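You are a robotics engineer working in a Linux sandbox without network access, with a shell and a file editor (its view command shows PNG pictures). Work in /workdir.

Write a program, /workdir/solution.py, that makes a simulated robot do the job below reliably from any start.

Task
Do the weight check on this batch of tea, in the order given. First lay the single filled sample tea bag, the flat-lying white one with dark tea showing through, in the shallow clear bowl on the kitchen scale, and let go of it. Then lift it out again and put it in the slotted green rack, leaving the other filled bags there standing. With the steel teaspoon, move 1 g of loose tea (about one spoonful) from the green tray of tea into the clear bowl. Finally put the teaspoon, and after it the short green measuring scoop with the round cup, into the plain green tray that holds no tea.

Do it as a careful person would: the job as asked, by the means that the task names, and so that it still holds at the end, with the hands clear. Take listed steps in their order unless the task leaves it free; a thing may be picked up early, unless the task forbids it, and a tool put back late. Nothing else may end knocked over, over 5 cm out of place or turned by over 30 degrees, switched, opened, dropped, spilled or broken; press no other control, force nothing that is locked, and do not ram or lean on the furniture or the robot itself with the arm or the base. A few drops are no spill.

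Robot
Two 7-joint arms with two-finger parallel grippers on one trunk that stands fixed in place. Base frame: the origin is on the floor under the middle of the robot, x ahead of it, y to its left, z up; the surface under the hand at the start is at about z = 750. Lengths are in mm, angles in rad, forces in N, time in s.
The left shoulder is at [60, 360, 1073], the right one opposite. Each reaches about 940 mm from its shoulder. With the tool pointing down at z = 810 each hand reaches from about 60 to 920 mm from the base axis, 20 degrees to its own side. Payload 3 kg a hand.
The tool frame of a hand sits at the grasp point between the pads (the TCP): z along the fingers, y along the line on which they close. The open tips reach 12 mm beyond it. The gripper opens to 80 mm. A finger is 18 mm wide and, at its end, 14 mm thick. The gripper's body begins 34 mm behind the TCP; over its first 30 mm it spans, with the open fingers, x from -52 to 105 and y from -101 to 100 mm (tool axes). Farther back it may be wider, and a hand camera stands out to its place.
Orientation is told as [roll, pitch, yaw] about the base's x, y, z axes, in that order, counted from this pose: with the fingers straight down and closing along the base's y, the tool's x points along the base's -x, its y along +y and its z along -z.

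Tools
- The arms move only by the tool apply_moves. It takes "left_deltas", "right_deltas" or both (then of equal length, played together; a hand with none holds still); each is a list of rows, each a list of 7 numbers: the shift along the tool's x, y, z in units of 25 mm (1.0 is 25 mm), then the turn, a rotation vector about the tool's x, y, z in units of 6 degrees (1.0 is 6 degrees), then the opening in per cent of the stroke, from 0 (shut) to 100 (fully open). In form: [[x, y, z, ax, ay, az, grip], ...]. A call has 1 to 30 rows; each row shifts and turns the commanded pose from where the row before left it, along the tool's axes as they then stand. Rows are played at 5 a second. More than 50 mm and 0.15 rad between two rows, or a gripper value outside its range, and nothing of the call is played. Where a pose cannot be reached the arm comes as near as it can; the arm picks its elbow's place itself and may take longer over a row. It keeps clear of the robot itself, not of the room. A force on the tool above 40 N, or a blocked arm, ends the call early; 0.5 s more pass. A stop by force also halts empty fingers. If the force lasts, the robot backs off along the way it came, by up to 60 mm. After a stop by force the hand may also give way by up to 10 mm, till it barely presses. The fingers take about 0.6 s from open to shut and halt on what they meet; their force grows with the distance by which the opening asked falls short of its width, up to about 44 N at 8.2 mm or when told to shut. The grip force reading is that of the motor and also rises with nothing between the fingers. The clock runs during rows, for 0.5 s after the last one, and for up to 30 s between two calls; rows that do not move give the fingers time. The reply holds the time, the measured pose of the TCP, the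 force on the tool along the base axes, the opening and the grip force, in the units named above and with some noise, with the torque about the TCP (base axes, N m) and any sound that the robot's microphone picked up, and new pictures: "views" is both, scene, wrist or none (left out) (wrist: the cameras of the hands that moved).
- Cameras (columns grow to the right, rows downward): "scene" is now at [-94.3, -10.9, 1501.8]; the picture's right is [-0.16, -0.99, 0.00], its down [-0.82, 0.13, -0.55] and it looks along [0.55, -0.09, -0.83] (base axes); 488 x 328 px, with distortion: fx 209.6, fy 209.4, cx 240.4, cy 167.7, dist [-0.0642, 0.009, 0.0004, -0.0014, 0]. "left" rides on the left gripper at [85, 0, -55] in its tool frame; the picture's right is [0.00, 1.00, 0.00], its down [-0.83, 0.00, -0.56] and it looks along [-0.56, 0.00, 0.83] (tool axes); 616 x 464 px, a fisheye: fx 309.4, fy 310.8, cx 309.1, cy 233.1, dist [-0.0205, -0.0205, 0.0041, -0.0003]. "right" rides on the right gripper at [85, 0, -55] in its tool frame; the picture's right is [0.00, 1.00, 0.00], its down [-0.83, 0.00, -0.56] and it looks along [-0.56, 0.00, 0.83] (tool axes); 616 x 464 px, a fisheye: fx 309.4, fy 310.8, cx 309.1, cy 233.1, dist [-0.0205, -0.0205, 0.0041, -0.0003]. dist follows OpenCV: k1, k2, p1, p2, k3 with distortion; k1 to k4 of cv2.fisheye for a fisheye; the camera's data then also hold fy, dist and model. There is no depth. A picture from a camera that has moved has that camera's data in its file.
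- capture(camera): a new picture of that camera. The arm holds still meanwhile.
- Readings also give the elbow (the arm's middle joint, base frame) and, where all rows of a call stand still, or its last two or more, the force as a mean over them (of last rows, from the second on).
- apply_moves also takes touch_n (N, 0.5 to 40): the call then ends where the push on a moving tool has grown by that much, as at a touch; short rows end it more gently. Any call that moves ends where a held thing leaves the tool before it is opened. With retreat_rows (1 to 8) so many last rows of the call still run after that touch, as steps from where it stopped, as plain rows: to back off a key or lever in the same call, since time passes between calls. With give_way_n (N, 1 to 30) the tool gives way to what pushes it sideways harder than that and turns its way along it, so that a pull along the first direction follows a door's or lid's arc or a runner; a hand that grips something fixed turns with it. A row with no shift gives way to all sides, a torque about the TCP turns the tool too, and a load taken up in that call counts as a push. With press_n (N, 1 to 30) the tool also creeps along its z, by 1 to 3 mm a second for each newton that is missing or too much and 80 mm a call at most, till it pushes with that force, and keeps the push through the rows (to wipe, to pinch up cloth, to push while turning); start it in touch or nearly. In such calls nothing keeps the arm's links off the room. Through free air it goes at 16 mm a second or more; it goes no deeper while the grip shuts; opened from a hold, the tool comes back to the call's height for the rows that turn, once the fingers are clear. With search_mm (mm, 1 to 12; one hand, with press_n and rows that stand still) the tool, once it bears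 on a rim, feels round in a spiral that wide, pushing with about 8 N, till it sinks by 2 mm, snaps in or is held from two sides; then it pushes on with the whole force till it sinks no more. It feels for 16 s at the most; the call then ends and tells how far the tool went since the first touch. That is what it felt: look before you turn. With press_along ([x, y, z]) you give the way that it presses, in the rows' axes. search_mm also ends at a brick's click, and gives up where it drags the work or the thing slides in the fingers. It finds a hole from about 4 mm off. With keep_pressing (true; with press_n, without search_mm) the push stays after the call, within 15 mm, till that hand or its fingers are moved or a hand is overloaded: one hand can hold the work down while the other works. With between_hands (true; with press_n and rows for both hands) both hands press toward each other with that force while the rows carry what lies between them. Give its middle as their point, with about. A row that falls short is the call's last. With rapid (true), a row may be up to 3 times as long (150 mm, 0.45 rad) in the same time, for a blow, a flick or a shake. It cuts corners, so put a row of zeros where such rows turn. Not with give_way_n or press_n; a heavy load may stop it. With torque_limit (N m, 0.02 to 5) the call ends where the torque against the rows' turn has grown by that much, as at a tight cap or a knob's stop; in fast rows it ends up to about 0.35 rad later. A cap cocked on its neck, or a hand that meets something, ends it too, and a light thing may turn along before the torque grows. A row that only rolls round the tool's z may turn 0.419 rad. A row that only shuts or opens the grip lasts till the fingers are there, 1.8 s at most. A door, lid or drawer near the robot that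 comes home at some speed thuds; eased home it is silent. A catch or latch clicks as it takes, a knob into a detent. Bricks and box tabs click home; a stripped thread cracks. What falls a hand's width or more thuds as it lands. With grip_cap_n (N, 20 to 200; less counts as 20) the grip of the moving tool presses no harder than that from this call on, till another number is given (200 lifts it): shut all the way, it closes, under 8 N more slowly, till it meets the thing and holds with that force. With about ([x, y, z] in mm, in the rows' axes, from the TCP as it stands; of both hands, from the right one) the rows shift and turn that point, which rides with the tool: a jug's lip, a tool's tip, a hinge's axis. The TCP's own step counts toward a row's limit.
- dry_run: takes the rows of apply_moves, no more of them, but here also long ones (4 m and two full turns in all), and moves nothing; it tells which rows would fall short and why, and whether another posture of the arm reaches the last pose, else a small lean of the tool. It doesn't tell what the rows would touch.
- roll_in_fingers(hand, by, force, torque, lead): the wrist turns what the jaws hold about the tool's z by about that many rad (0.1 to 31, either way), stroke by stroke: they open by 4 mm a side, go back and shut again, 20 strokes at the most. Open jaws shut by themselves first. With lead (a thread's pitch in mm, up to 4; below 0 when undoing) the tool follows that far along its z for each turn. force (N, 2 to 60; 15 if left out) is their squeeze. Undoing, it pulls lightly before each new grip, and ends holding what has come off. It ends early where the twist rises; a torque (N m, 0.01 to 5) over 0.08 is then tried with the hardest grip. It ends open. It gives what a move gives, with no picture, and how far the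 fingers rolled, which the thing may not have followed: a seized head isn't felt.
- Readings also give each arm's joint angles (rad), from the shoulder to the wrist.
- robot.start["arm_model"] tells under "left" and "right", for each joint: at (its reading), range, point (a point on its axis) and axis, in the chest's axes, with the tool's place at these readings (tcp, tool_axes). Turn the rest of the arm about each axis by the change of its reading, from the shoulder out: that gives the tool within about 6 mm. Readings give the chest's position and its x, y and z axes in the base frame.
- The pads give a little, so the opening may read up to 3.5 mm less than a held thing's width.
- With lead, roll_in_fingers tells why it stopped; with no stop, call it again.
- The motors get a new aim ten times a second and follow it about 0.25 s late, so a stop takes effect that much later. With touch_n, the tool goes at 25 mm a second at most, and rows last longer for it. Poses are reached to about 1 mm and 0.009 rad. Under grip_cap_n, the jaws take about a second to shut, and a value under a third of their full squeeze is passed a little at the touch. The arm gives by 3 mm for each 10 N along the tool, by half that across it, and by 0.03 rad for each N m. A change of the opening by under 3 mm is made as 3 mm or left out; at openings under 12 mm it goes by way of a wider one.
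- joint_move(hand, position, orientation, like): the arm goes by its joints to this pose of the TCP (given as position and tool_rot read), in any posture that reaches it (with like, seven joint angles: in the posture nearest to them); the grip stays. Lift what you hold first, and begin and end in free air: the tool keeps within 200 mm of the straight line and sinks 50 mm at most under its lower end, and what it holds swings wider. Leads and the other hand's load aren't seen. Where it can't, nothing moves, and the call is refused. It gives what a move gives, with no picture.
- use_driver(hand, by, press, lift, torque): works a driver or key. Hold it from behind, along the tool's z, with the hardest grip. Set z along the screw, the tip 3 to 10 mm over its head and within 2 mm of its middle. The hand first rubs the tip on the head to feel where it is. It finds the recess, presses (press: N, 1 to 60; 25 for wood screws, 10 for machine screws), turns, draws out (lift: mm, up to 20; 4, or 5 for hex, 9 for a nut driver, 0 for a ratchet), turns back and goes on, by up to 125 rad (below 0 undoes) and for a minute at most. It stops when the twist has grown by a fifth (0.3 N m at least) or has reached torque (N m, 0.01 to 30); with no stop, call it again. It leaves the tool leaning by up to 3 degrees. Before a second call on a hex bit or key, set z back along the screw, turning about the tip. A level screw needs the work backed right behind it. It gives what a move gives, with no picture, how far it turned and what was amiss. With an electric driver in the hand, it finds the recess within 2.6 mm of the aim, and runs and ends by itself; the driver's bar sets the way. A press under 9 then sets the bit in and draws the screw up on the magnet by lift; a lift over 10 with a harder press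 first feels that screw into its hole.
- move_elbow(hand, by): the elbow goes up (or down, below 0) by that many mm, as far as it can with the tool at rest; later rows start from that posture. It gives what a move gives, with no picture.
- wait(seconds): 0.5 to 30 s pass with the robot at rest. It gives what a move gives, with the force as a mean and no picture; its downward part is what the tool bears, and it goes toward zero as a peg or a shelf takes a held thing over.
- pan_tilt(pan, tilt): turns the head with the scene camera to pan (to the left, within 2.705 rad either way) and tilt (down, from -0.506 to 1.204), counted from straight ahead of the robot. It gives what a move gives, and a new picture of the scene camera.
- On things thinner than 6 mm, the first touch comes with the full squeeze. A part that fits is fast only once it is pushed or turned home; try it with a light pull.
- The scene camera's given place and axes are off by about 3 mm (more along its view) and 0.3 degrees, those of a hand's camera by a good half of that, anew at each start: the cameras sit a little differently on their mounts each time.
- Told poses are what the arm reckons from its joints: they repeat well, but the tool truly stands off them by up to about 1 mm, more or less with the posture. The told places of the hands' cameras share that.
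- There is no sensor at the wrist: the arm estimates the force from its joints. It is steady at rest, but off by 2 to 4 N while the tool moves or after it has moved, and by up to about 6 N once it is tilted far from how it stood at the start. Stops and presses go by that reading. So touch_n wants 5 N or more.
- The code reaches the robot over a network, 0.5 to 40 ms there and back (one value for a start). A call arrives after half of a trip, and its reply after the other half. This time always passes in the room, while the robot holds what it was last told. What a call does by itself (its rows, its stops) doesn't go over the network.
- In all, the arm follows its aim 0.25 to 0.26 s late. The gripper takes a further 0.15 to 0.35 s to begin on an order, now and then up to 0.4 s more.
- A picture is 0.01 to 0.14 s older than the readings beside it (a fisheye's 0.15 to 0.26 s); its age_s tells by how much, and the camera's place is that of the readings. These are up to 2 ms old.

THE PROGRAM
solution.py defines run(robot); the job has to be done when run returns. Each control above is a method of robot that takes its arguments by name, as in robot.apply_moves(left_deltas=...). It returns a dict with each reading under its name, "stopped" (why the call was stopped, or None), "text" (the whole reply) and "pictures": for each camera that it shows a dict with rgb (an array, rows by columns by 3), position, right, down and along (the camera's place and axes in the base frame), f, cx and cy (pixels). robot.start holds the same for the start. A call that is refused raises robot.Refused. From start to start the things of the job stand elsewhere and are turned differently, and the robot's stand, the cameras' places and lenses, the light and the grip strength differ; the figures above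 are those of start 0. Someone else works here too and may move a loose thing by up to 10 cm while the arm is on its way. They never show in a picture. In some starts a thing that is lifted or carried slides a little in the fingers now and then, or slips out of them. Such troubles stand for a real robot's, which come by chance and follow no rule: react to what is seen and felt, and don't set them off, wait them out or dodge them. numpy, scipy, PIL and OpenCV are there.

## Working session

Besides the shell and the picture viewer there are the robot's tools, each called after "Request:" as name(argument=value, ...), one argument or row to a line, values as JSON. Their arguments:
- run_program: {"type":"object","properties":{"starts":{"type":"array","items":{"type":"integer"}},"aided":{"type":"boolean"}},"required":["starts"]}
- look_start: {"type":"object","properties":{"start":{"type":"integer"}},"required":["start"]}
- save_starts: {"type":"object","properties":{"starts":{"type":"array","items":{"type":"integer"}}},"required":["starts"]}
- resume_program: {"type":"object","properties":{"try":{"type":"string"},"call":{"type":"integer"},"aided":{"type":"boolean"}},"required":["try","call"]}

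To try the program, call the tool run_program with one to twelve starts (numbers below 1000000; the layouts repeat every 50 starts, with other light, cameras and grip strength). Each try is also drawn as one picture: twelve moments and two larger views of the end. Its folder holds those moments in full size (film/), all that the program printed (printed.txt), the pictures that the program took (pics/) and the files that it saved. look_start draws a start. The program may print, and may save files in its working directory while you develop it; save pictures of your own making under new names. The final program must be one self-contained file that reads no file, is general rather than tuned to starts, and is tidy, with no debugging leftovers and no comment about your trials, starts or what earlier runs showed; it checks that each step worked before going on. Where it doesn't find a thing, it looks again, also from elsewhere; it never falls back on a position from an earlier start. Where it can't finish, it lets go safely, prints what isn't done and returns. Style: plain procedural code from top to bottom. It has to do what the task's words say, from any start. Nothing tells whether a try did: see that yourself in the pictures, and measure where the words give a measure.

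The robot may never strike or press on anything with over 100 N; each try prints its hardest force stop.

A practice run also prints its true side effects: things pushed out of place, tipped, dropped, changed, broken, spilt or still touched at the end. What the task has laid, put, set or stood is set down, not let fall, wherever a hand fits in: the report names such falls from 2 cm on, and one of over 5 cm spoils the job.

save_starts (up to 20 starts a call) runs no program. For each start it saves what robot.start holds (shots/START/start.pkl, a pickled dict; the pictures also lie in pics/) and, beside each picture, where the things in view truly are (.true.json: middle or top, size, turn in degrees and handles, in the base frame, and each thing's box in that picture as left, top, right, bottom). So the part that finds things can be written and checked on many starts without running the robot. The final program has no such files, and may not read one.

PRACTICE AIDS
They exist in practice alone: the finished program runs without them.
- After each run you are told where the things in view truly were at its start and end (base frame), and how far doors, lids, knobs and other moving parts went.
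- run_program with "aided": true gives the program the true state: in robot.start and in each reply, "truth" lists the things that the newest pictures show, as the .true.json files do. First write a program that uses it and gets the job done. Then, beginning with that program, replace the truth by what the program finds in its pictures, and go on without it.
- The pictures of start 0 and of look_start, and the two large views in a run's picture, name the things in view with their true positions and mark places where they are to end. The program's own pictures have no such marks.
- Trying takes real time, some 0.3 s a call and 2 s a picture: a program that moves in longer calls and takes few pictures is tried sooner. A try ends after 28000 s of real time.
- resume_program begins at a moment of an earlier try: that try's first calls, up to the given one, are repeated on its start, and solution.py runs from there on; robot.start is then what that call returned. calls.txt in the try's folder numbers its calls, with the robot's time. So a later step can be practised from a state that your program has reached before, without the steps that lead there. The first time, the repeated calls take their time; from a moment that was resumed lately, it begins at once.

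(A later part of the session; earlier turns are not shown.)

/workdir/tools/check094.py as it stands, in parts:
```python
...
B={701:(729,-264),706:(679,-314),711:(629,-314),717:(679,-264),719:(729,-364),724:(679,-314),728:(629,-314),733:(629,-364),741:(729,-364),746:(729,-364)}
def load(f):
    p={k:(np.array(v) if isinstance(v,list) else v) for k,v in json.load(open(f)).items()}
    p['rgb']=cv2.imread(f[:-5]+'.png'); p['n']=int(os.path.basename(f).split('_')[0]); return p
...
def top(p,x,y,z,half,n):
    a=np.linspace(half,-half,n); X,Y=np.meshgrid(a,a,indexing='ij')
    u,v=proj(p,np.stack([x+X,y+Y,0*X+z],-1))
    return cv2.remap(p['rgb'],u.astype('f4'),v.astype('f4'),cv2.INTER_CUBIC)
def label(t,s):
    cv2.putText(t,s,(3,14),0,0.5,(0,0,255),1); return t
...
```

View /workdir/dev/m094_tea.png

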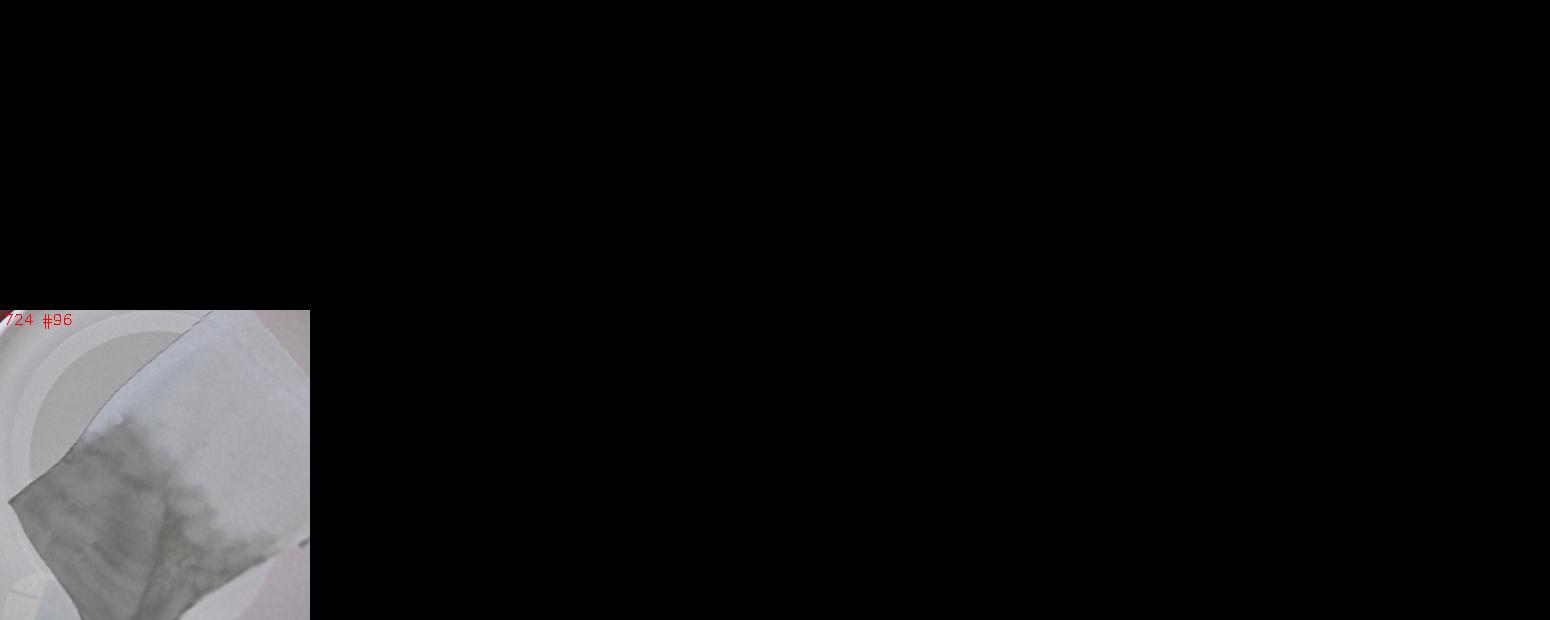

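View /workdir/dev/m094_bag.png

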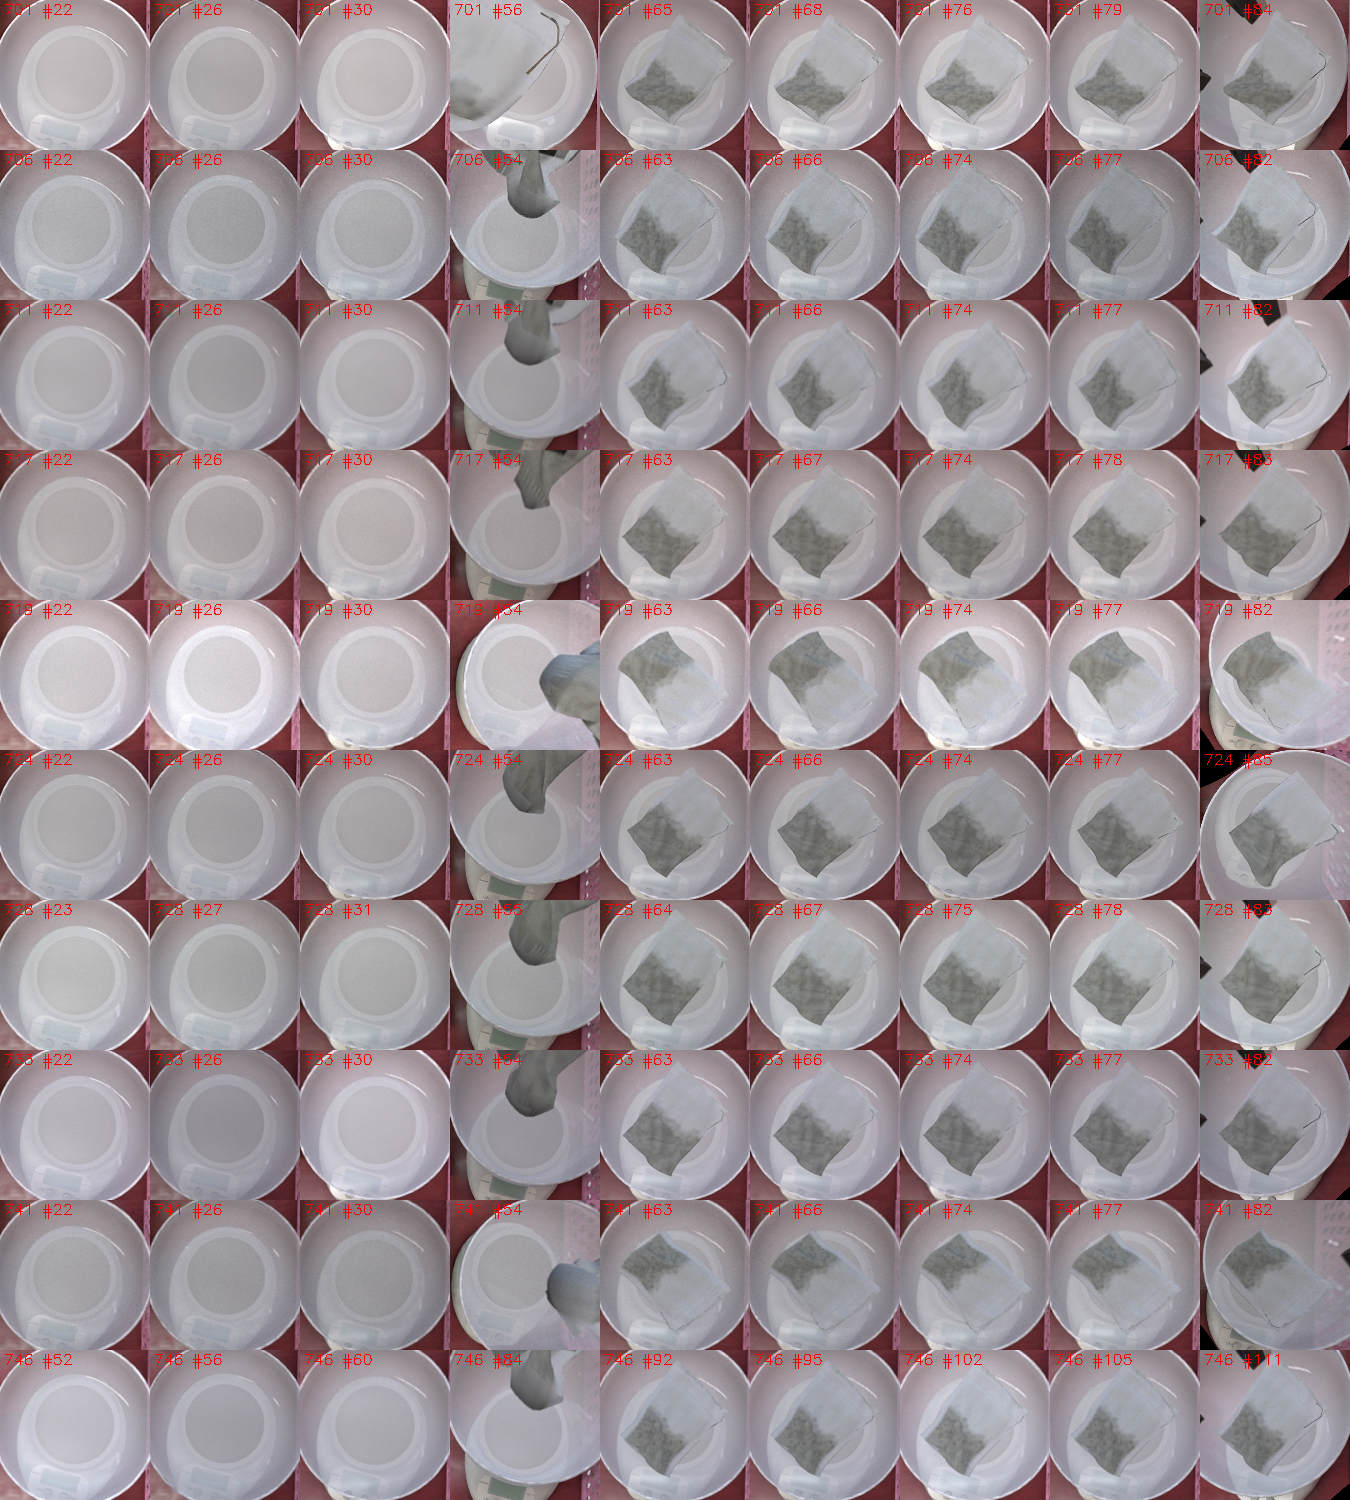

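```bash
cd /workdir; cat > tools/check094b.py <<'EOF'
exec(open('tools/check094.py').read().split('tea=[]')[0])
tea=[]; ends=[]; odd=[]
for s,(x,y) in B.items():
    ps=sorted([load(f) for f in glob.glob(f'runs/094_start{s}/pics/*_right.json')],key=lambda p:p['n'])
    near=[p for p in ps if np.hypot(*(p['position'][:2]-[x,y]))<90 and p['position'][2]<1010]
    print(s,[(p['n'],*np.round(p['position']-[x,y,0]).astype(int).tolist()) for p in near[-3:]], 'last',ps[-1]['n'])
    tea.append(label(top(near[-1],x,y,785,50,310),f"{s} #{near[-1]['n']}"))
    f=sorted(glob.glob(f'runs/094_start{s}/film/*.png'))[-1]; im=cv2.imread(f)
    h,w=im.shape[:2]; ends.append(label(cv2.resize(im[int(h*.35):int(h*.85),int(w*.25):int(w*.95)],(520,250),interpolation=cv2.INTER_CUBIC),str(s)))
    if s==724:
        odd=[label(cv2.resize(p['rgb'],(308,232)),f"724 #{p['n']}") for p in ps if 76<=p['n']<=150][:15]
cv2.imwrite('dev/m094_tea2.png',np.vstack([np.hstack(tea[:5]),np.hstack(tea[5:])]))
ends+= [0*ends[0]]*2
cv2.imwrite('dev/m094_end.png',np.vstack([np.hstack(ends[i:i+3]) for i in range(0,12,3)]))
odd+=[0*odd[0]]*(15-len(odd))
cv2.imwrite('dev/m094_724.png',np.vstack([np.hstack(odd[i:i+5]) for i in range(0,15,5)]))
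EOF
python3 tools/check094b.py; sed -n 1185,1339p solution.py
```

```text
701 [(79, -27, -4, 985), (84, -61, -64, 911), (117, -35, 0, 998)] last 286
706 [(77, -24, 8, 984), (82, -66, -44, 910), (115, -31, 4, 999)] last 364
711 [(74, -30, 1, 999), (77, -31, 1, 985), (115, -33, 2, 998)] last 248
717 [(78, -28, 3, 984), (83, -71, -52, 912), (116, -32, 2, 1000)] last 298
719 [(74, -32, 2, 998), (77, -36, 9, 984), (115, -30, 2, 999)] last 320
724 [(90, -21, -1, 984), (96, 68, 55, 887), (130, -31, 0, 1000)] last 361
728 [(78, -26, -3, 984), (83, -69, -56, 911), (116, -31, -2, 999)] last 513
733 [(77, -28, -3, 984), (82, -69, -56, 911), (115, -33, -2, 998)] last 360
741 [(74, -33, 2, 998), (77, -30, 7, 984), (115, -32, 2, 1000)] last 302
746 [(105, -27, 3, 984), (111, -69, -50, 911), (143, -31, 2, 1000)] last 873


def trickle(job, grams):
    """Dip the spoon over the bowl, a little more steeply each time, till there is enough or the spoon is empty.

    The handle tapers, so the opening tells when the spoon has slid too far in the fingers to go on.
    """
    tilt, snug, yaw = 12, job.reply['right_opening'], spoon_yaw(job)
    for spot_in_bowl in itertools.cycle([(-5, -16, 0), (-5, 14, 0), (-20, 0, 0)]):
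        if grams >= WANTED_GRAMS or tilt == STEEP_TILT or abs(job.reply['right_opening'] - snug) > 0.7:
            return grams
        tilt = min(STEEP_TILT, tilt + max(4, 7 * (WANTED_GRAMS - grams)) * (2 if tilt < 30 else 1))
        pour(job, job.things['bowl'][:3] + turn(yaw) @ spot_in_bowl, yaw, tilt)
        grams = weigh_by_eye(job)


def dose_tea(job):
    """Fetch about as much as is missing till there is enough in the bowl: from three lanes, deeper with each round."""
    for kind in ('plain tray', 'bowl', 'tea tray'):
        locate(job, kind)
    draw_tea_closer(job)
    hold_spoon(job, SLIP_FOR_SPOONING)
    grams = weigh_by_eye(job)
    while grams < ENOUGH_GRAMS:
        if job.digs == 18:
            raise Mishap('the spoon brings up too little tea')
        beside, farthest = ((0, 77), (-30, 73), (30, 73))[job.digs % 3]
        dig(job, beside, min(55 + 35 * (WANTED_GRAMS - grams), farthest) + 6 * (job.digs // 3))
        grams = trickle(job, grams)
        empty_spoon(job)
        if grams < ENOUGH_GRAMS:
            hold_spoon(job, SLIP_FOR_SPOONING)
    print(f'tea in the bowl: about {grams:.2f} g')


# ---------------------------------------------------------------- tidying up

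def stow_spoon(job):
    if not job.held:
        locate(job, 'plain tray')
        if is_put_in(job, 'spoon', 'plain tray', SPOON_GRIPS[0]):
            return
    hold_spoon(job, SLIP_FOR_CARRYING)
    put_in(job, 'plain tray', [(x, -28) for x in range(30, -41, -10)], (180,), np.arange(-16, 21, 2) + job.droop)


def draw_scoop_clear(job):
    """Slide the scoop out to the lane and along it, till there is ample room to take it."""
    outward, way = min(0, lane(job) - 20 - job.things['scoop'][0]), []
    for along in range(0, 241, 30):
        way.append((outward, along))
        if len(fitting(job, 'scoop', SCOOP_GRIPS, way[-1])) > 30:
            break
    drag(job, 'scoop', SCOOP_DRAGS, way)
    locate(job, 'scoop')


def stow_scoop(job):
    locate(job, 'plain tray')
    if is_put_in(job, 'scoop', 'plain tray', SLANTED_SCOOP_GRIPS):
        return
    if job.things['scoop'][2] == TABLE and not choose_grip(job, 'scoop', SCOOP_GRIPS):
        draw_scoop_clear(job)
    pick_up(job, 'scoop', SCOOP_GRIPS if choose_grip(job, 'scoop', SCOOP_GRIPS) else SLANTED_SCOOP_GRIPS)
    leans = job.grip.lean + np.array([0, -5, 5, -10, 10])
    put_in(job, 'plain tray', [(-86, 0), (-76, 0), (-66, 0)], SCOOP_SPINS, leans)


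# ---------------------------------------------------------------- the job

def new_job(robot):
    """All that the program knows while it works."""
    picture = robot.start['pictures']['right']
    return SimpleNamespace(
        robot=robot,
        reply=robot.start,                     # the newest readings
        opening={'left': 80, 'right': 80},     # the openings asked for
        gains=white_balance(picture) / exposure(picture),
        camera_shift=np.zeros(3),              # how far the hand camera sits off its given place
        things={},                             # poses of the things that are not in the hand
        held=None,                             # the thing in the hand,
        grip=None,                             # how it was taken,
        source=None,                           # the hand's pose then,
        origin=None,                           # and its own pose then
        middle=None,                           # its middle in the tool's axes,
        load=None,                             # its underside,
        tip=None,                              # and the spoon's tip
        droop=0.0,                             # how far the spoon has drooped in the fingers
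        laden=False,                           # whether there may be tea on the spoon
        fallen=False,                          # whether the thing last held has fallen
        digs=0,                                # spoonfuls fetched
        drawn=0.0,                             # how far the tea tray has been drawn in
        doubts=[])                             # containers that seemed to have been moved


def take_stock(job):
    move_freely(job, [[400, 480, 1080, 0, 0, 0]], side='left')
    survey(job, CONTAINERS + LOOSE)
    calibrate_camera(job)


def recover(job):
    """After a mishap: note where a lost thing will have fallen, get the hand clear, and lay down what it holds."""
    move(job, [], rest=2)
    if job.held and not holding(job):
        job.things[job.held] = pose_of_held(job, hand_pose(job))
        job.held, job.fallen = None, True
        move(job, [], opening=job.grip.opening, rest=3)
    if hand_pose(job)[2] < TABLE + 120:
        move(job, [raised(hand_pose(job), 40)], step=15)
    unwind(job)
    if job.held == 'spoon':
        if job.laden:
            empty_spoon(job)
        park_spoon(job)
    elif dangles(job):
        set_down(job, spare_place(job))
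    elif job.held:
        set_down(job, job.source)


def persist(job, step):
    """Try a step till it has worked, starting afresh from what is seen after each mishap. Three knocks end it."""
    knocks = 0
    for attempt in range(12):
        try:
            if attempt:
                recover(job)
            step(job)
            return True
        except (Mishap, job.robot.Refused) as mishap:
            print(f'{step.__name__}: {mishap}')
            knocks += 'force' in str(mishap) or 'blocked' in str(mishap)
            if knocks == 3:
                break
    return False


def withdraw(job):
    recover(job)
    travel(job, [450, -300, 1030, 0, 0, 0], opening=80)


def run(robot):
    job = new_job(robot)
    steps = [(take_stock, 'find the things'),
             (lay_bag_in_bowl, 'lay the sample bag in the bowl'),
             (put_bag_in_rack, 'put the sample bag in the rack'),
             (dose_tea, 'spoon 1 g of tea into the bowl'),
             (stow_spoon, 'put the teaspoon in the plain tray'),
             (stow_scoop, 'put the scoop in the plain tray')]
    while steps and persist(job, steps[0][0]):
        steps.pop(0)
    persist(job, withdraw)
    print('not done: ' + '; '.join(text for _, text in steps) if steps else 'done')
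```

View /workdir/dev/m094_tea2.png

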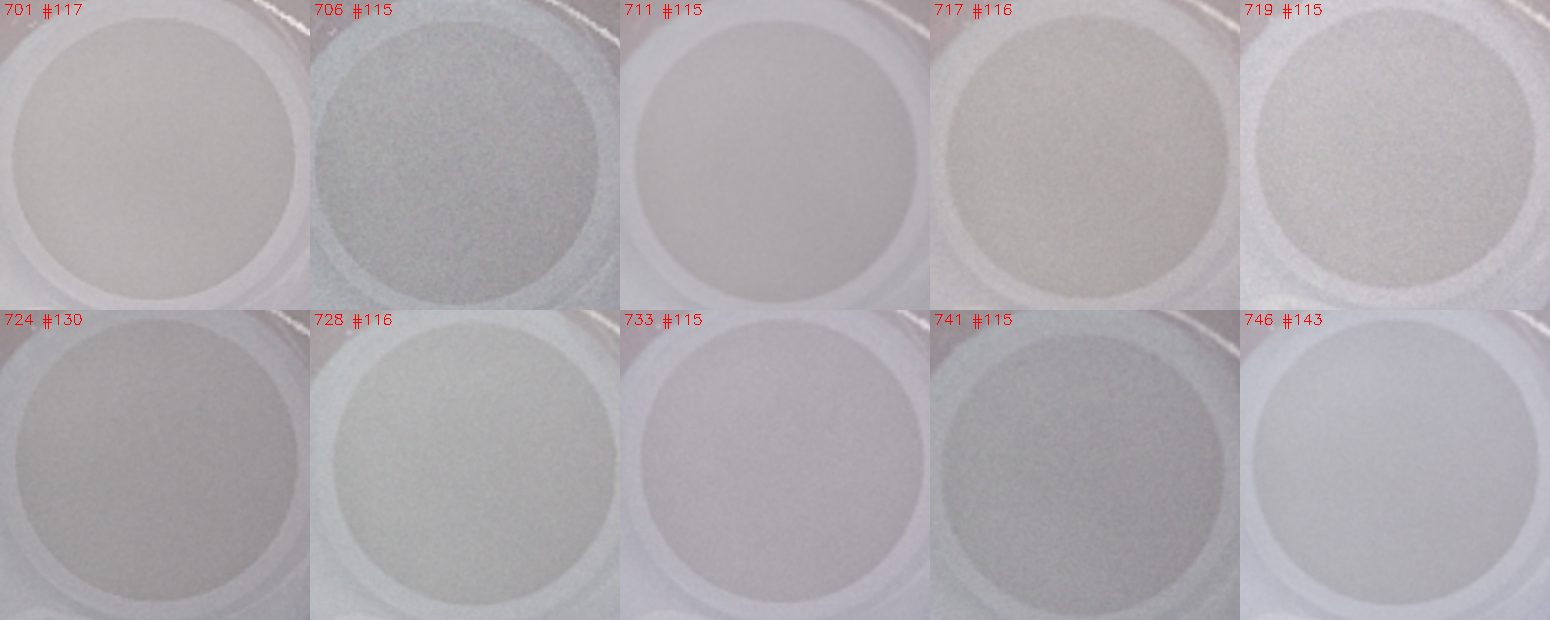

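View /workdir/dev/m094_end.png

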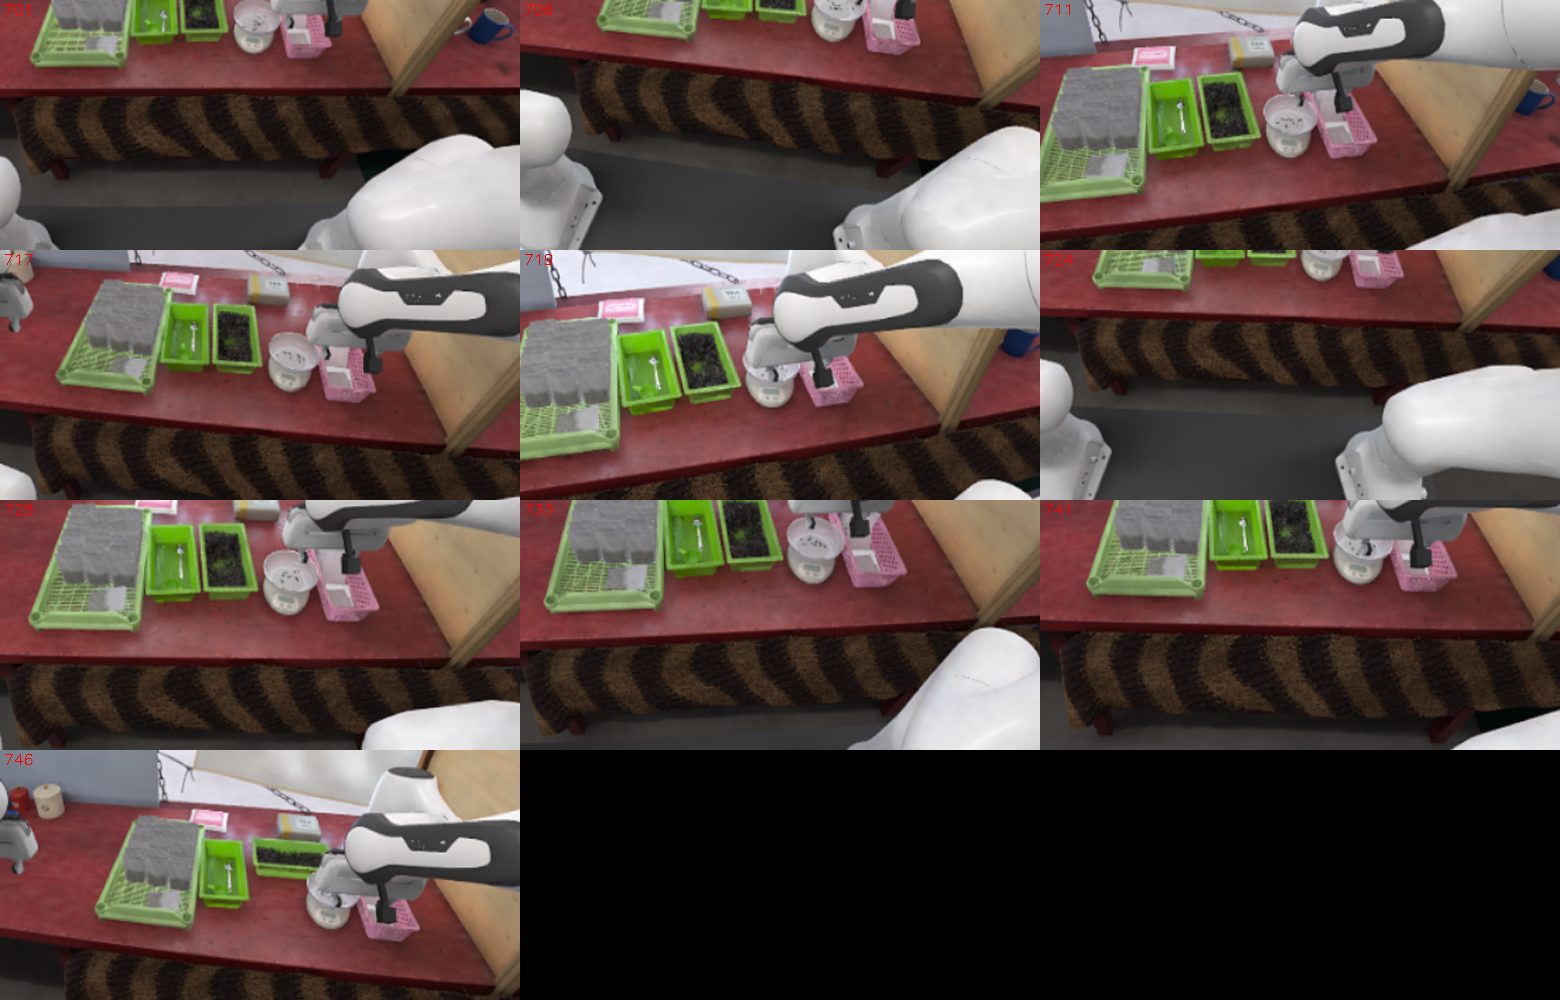

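View /workdir/dev/m094_724.png

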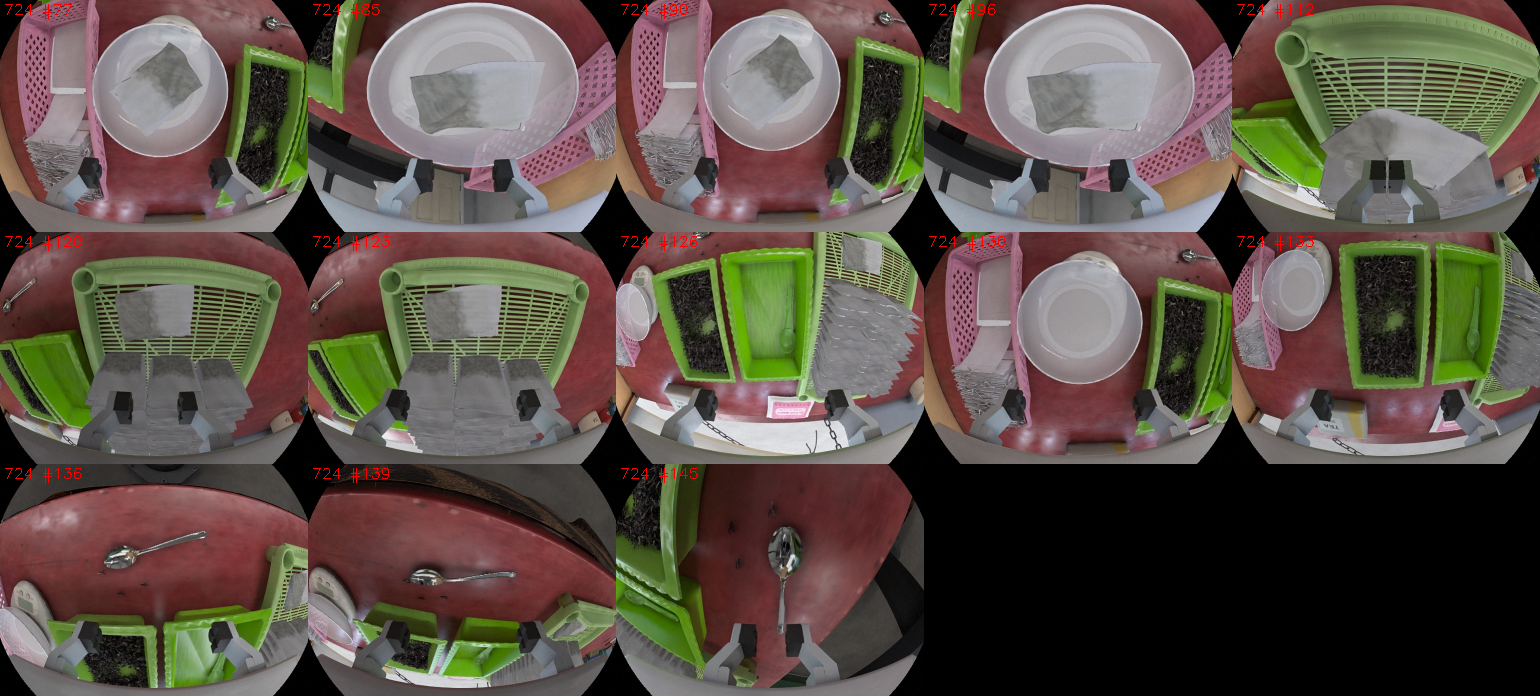

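```bash
cd /workdir; cat > tools/check094c.py <<'EOF'
exec(open('tools/check094.py').read().split('tea=[]')[0])
tea=[]
for s,(x,y) in B.items():
    ps=sorted([load(f) for f in glob.glob(f'runs/094_start{s}/pics/*_right.json')],key=lambda p:p['n'])
    def aimed(p):
        d=np.array([x,y,785])-p['position']; r=np.linalg.norm(d)
        return r<260 and d@p['along']/r>0.8
    near=[p for p in ps if aimed(p)]
    print(s,[(p['n'],*np.round(p['position']-[x,y,0]).astype(int).tolist()) for p in near[-3:]], 'last',ps[-1]['n'])
    tea.append(label(top(near[-1],x,y,785,58,310),f"{s} #{near[-1]['n']}"))
cv2.imwrite('dev/m094_tea3.png',np.vstack([np.hstack(tea[:5]),np.hstack(tea[5:])]))
EOF
python3 tools/check094c.py; grep -n -A22 "^def weigh_by_eye" solution.py; grep -nE "GRAMS *=|CLUMP.*=" solution.py; cmp solution.py runs/094_start701/solution.py && echo "tested file == final file"; grep -nE "open\(|truth|pickle|imwrite|dbg" solution.py
```

```text
701 [(79, -27, -4, 985), (84, -61, -64, 911), (117, -35, 0, 998)] last 286
706 [(77, -24, 8, 984), (82, -66, -44, 910), (115, -31, 4, 999)] last 364
711 [(82, -82, -42, 911), (115, -33, 2, 998), (220, -205, 25, 940)] last 248
717 [(83, -71, -52, 912), (116, -32, 2, 1000), (233, -28, 134, 968)] last 298
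719 [(77, -36, 9, 984), (82, -60, 86, 896), (115, -30, 2, 999)] last 320
724 [(203, -21, 134, 968), (219, -21, 134, 967), (226, -20, 133, 967)] last 361
728 [(444, -20, 133, 967), (450, -19, 132, 967), (456, -20, 132, 966)] last 513
733 [(255, -29, 132, 969), (261, -29, 131, 970), (268, -28, 130, 969)] last 360
741 [(77, -30, 7, 984), (82, -58, 84, 896), (115, -32, 2, 1000)] last 302
746 [(807, 107, 51, 964), (812, 106, 50, 965), (817, 107, 51, 965)] last 873
1120:def weigh_by_eye(job):
1121-    """Grams of tea in the bowl."""
1122-    hover(job)
1123-    picture = look(job)
1124-    for kind in ('bowl', 'tea tray'):
1125-        check_in_passing(job, picture, kind)
1126-    return CLUMP_GRAMS * count_clumps(picture, sharpen(picture, 'bowl', job.things['bowl'])[0])
1127-
1128-
1129-def plan_stroke(job, beside, reach):
1130-    """Poses of the hand that push the spoon from the middle of the tray into the heap ahead and lift it out level.
1131-
1132-    Where the tray is hard to reach, the spoon is held aslant, so that the hand has to roll as little as can be.
1133-    """
1134-    tray, options = job.things['tea tray'], []
1135-    things = {**without(job.things, 'tea tray'), 'bare tea tray': tray}
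1136-    stroke = [(33, 100, 0), (33, 57, 20), (33, 21, 20), (reach, 20.5, 12), (reach + 3, 52, 0), (reach, 90, -8),
1137-              (reach - 40, CARRY_HEIGHT, -8)]
1138-    for aside, slant in itertools.product(range(-30, 31, 15), range(-40, 41, 5)):
1139-        hands = [spoon_hand(job, placed(tray, [along, aside, height]), tray[3] + slant, tilt)
1140-                 for along, height, tilt in stroke]
1141-        if all(fits(things, hand, 14) and headroom(things, carried(hand, job.load), 4) > 0 for hand in hands):
1142-            options.append((max(abs(hand[5]) for hand in hands) + abs(slant) / 10 + abs(aside - beside), hands))
1058:CLUMP_AREA = 40
1059:CLUMP_GRAMS = 0.084
1060:WANTED_GRAMS = 1.0
1062:ENOUGH_GRAMS = 0.9
tested file == final file
```

View /workdir/dev/m094_tea3.png

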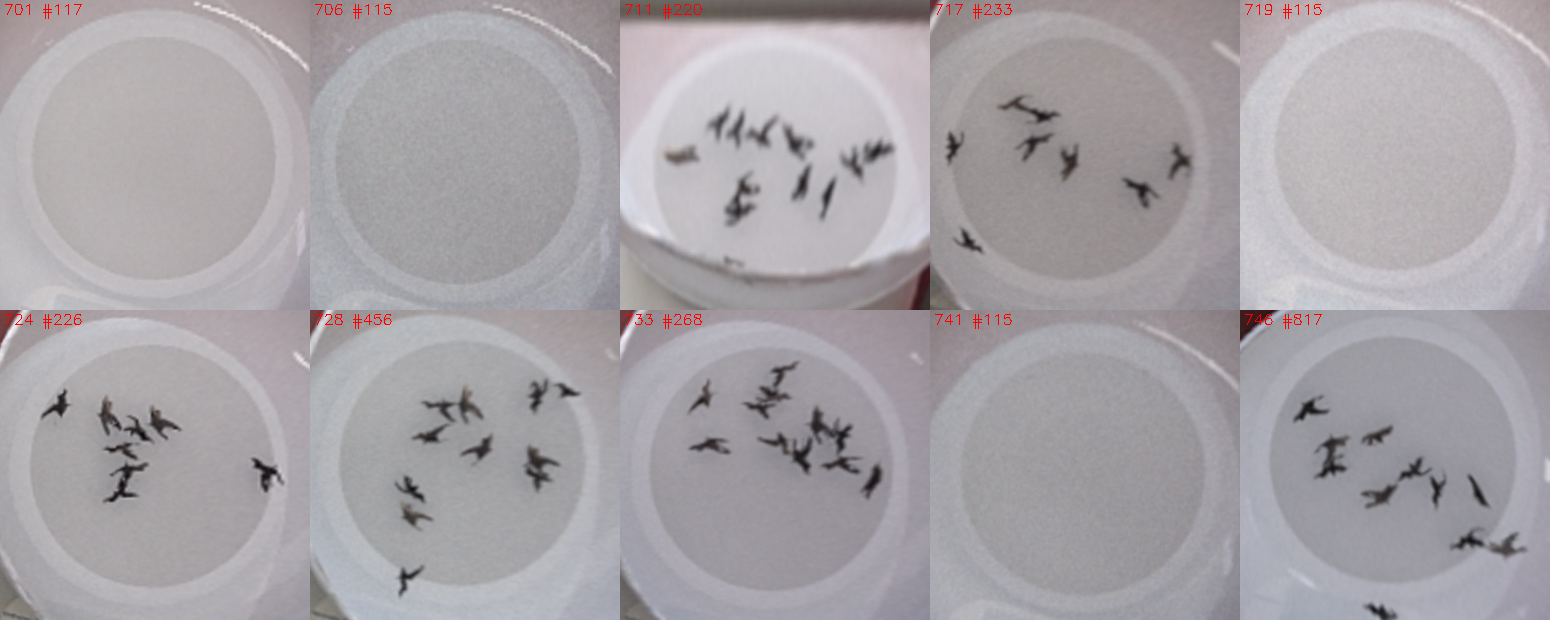

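```bash
cd /workdir; cat > tools/check094d.py <<'EOF'
exec(open('tools/check094.py').read().split('tea=[]')[0])
tea=[]
for s,(x,y) in B.items():
    ps=sorted([load(f) for f in glob.glob(f'runs/094_start{s}/pics/*_right.json')],key=lambda p:p['n'])
    at=np.array([x+107,y+51,965] if s==746 else [x-22,y+133,967])
    near=[p for p in ps if np.linalg.norm(p['position']-at)<30]
    print(s,[p['n'] for p in near][-4:],'last',ps[-1]['n'])
    tea.append(label(top(near[-1],x,y,785,66,380),f"{s} #{near[-1]['n']}"))
cv2.imwrite('dev/m094_tea4.png',np.vstack([np.hstack(tea[:5]),np.hstack(tea[5:])]))
EOF
python3 tools/check094d.py
```

```text
701 [198, 218, 223, 229] last 286
706 [288, 295, 301, 307] last 364
711 [171, 178, 184, 189] last 248
717 [220, 226, 233, 239] last 298
719 [245, 251, 256, 262] last 320
724 [285, 291, 298, 303] last 361
728 [438, 444, 450, 456] last 513
733 [248, 255, 261, 268] last 360
741 [229, 234, 240, 245] last 302
746 [802, 807, 812, 817] last 873
```

View /workdir/dev/m094_tea4.png

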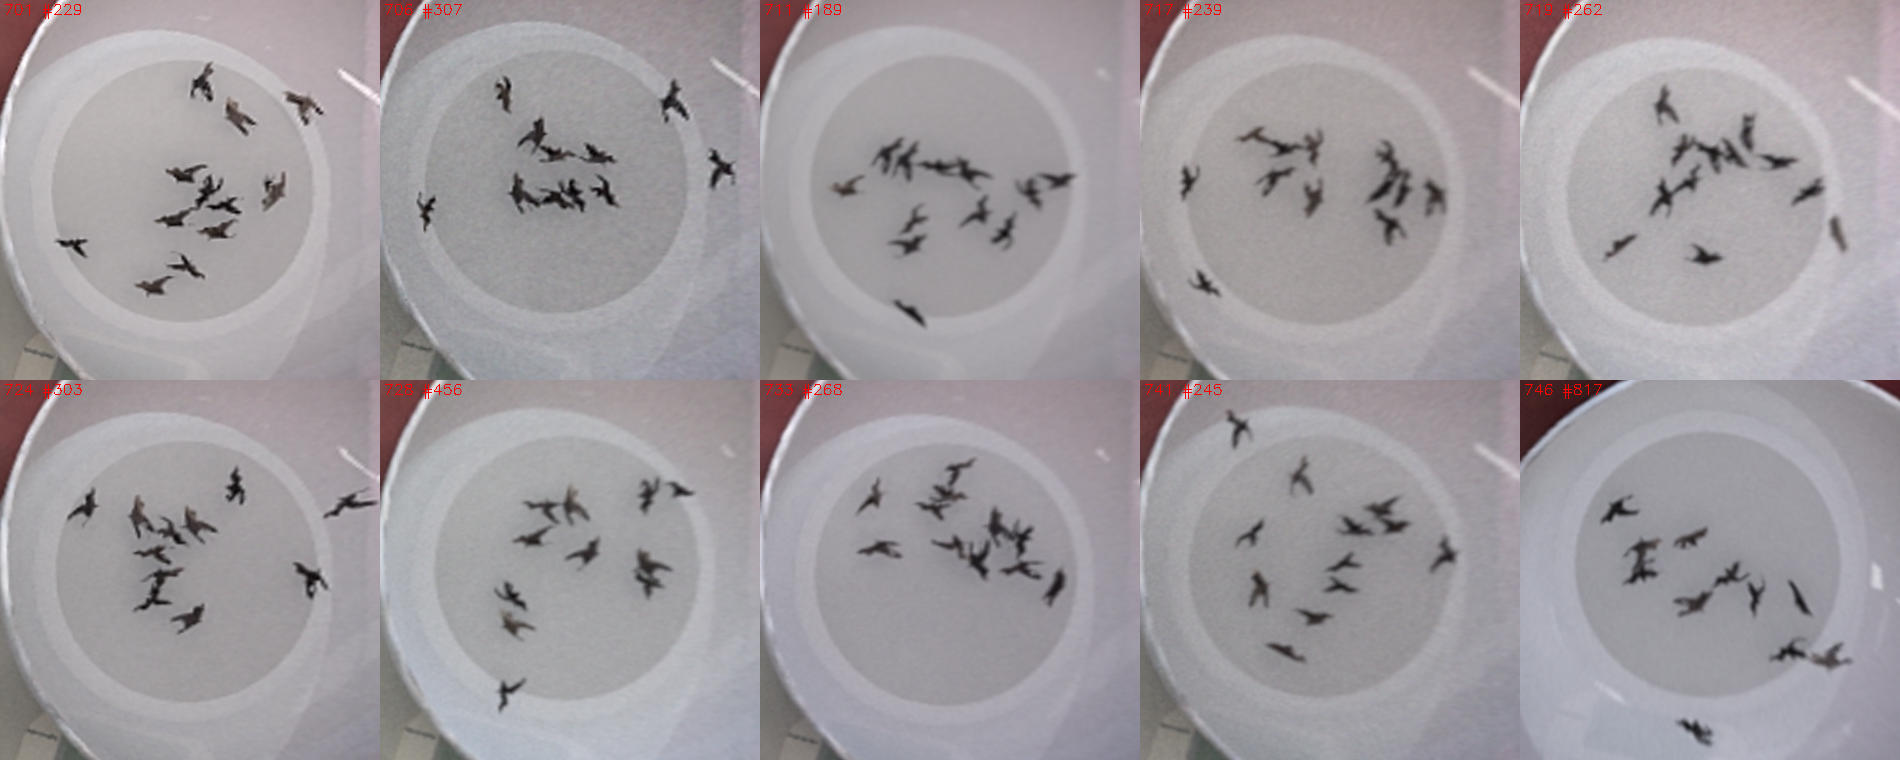

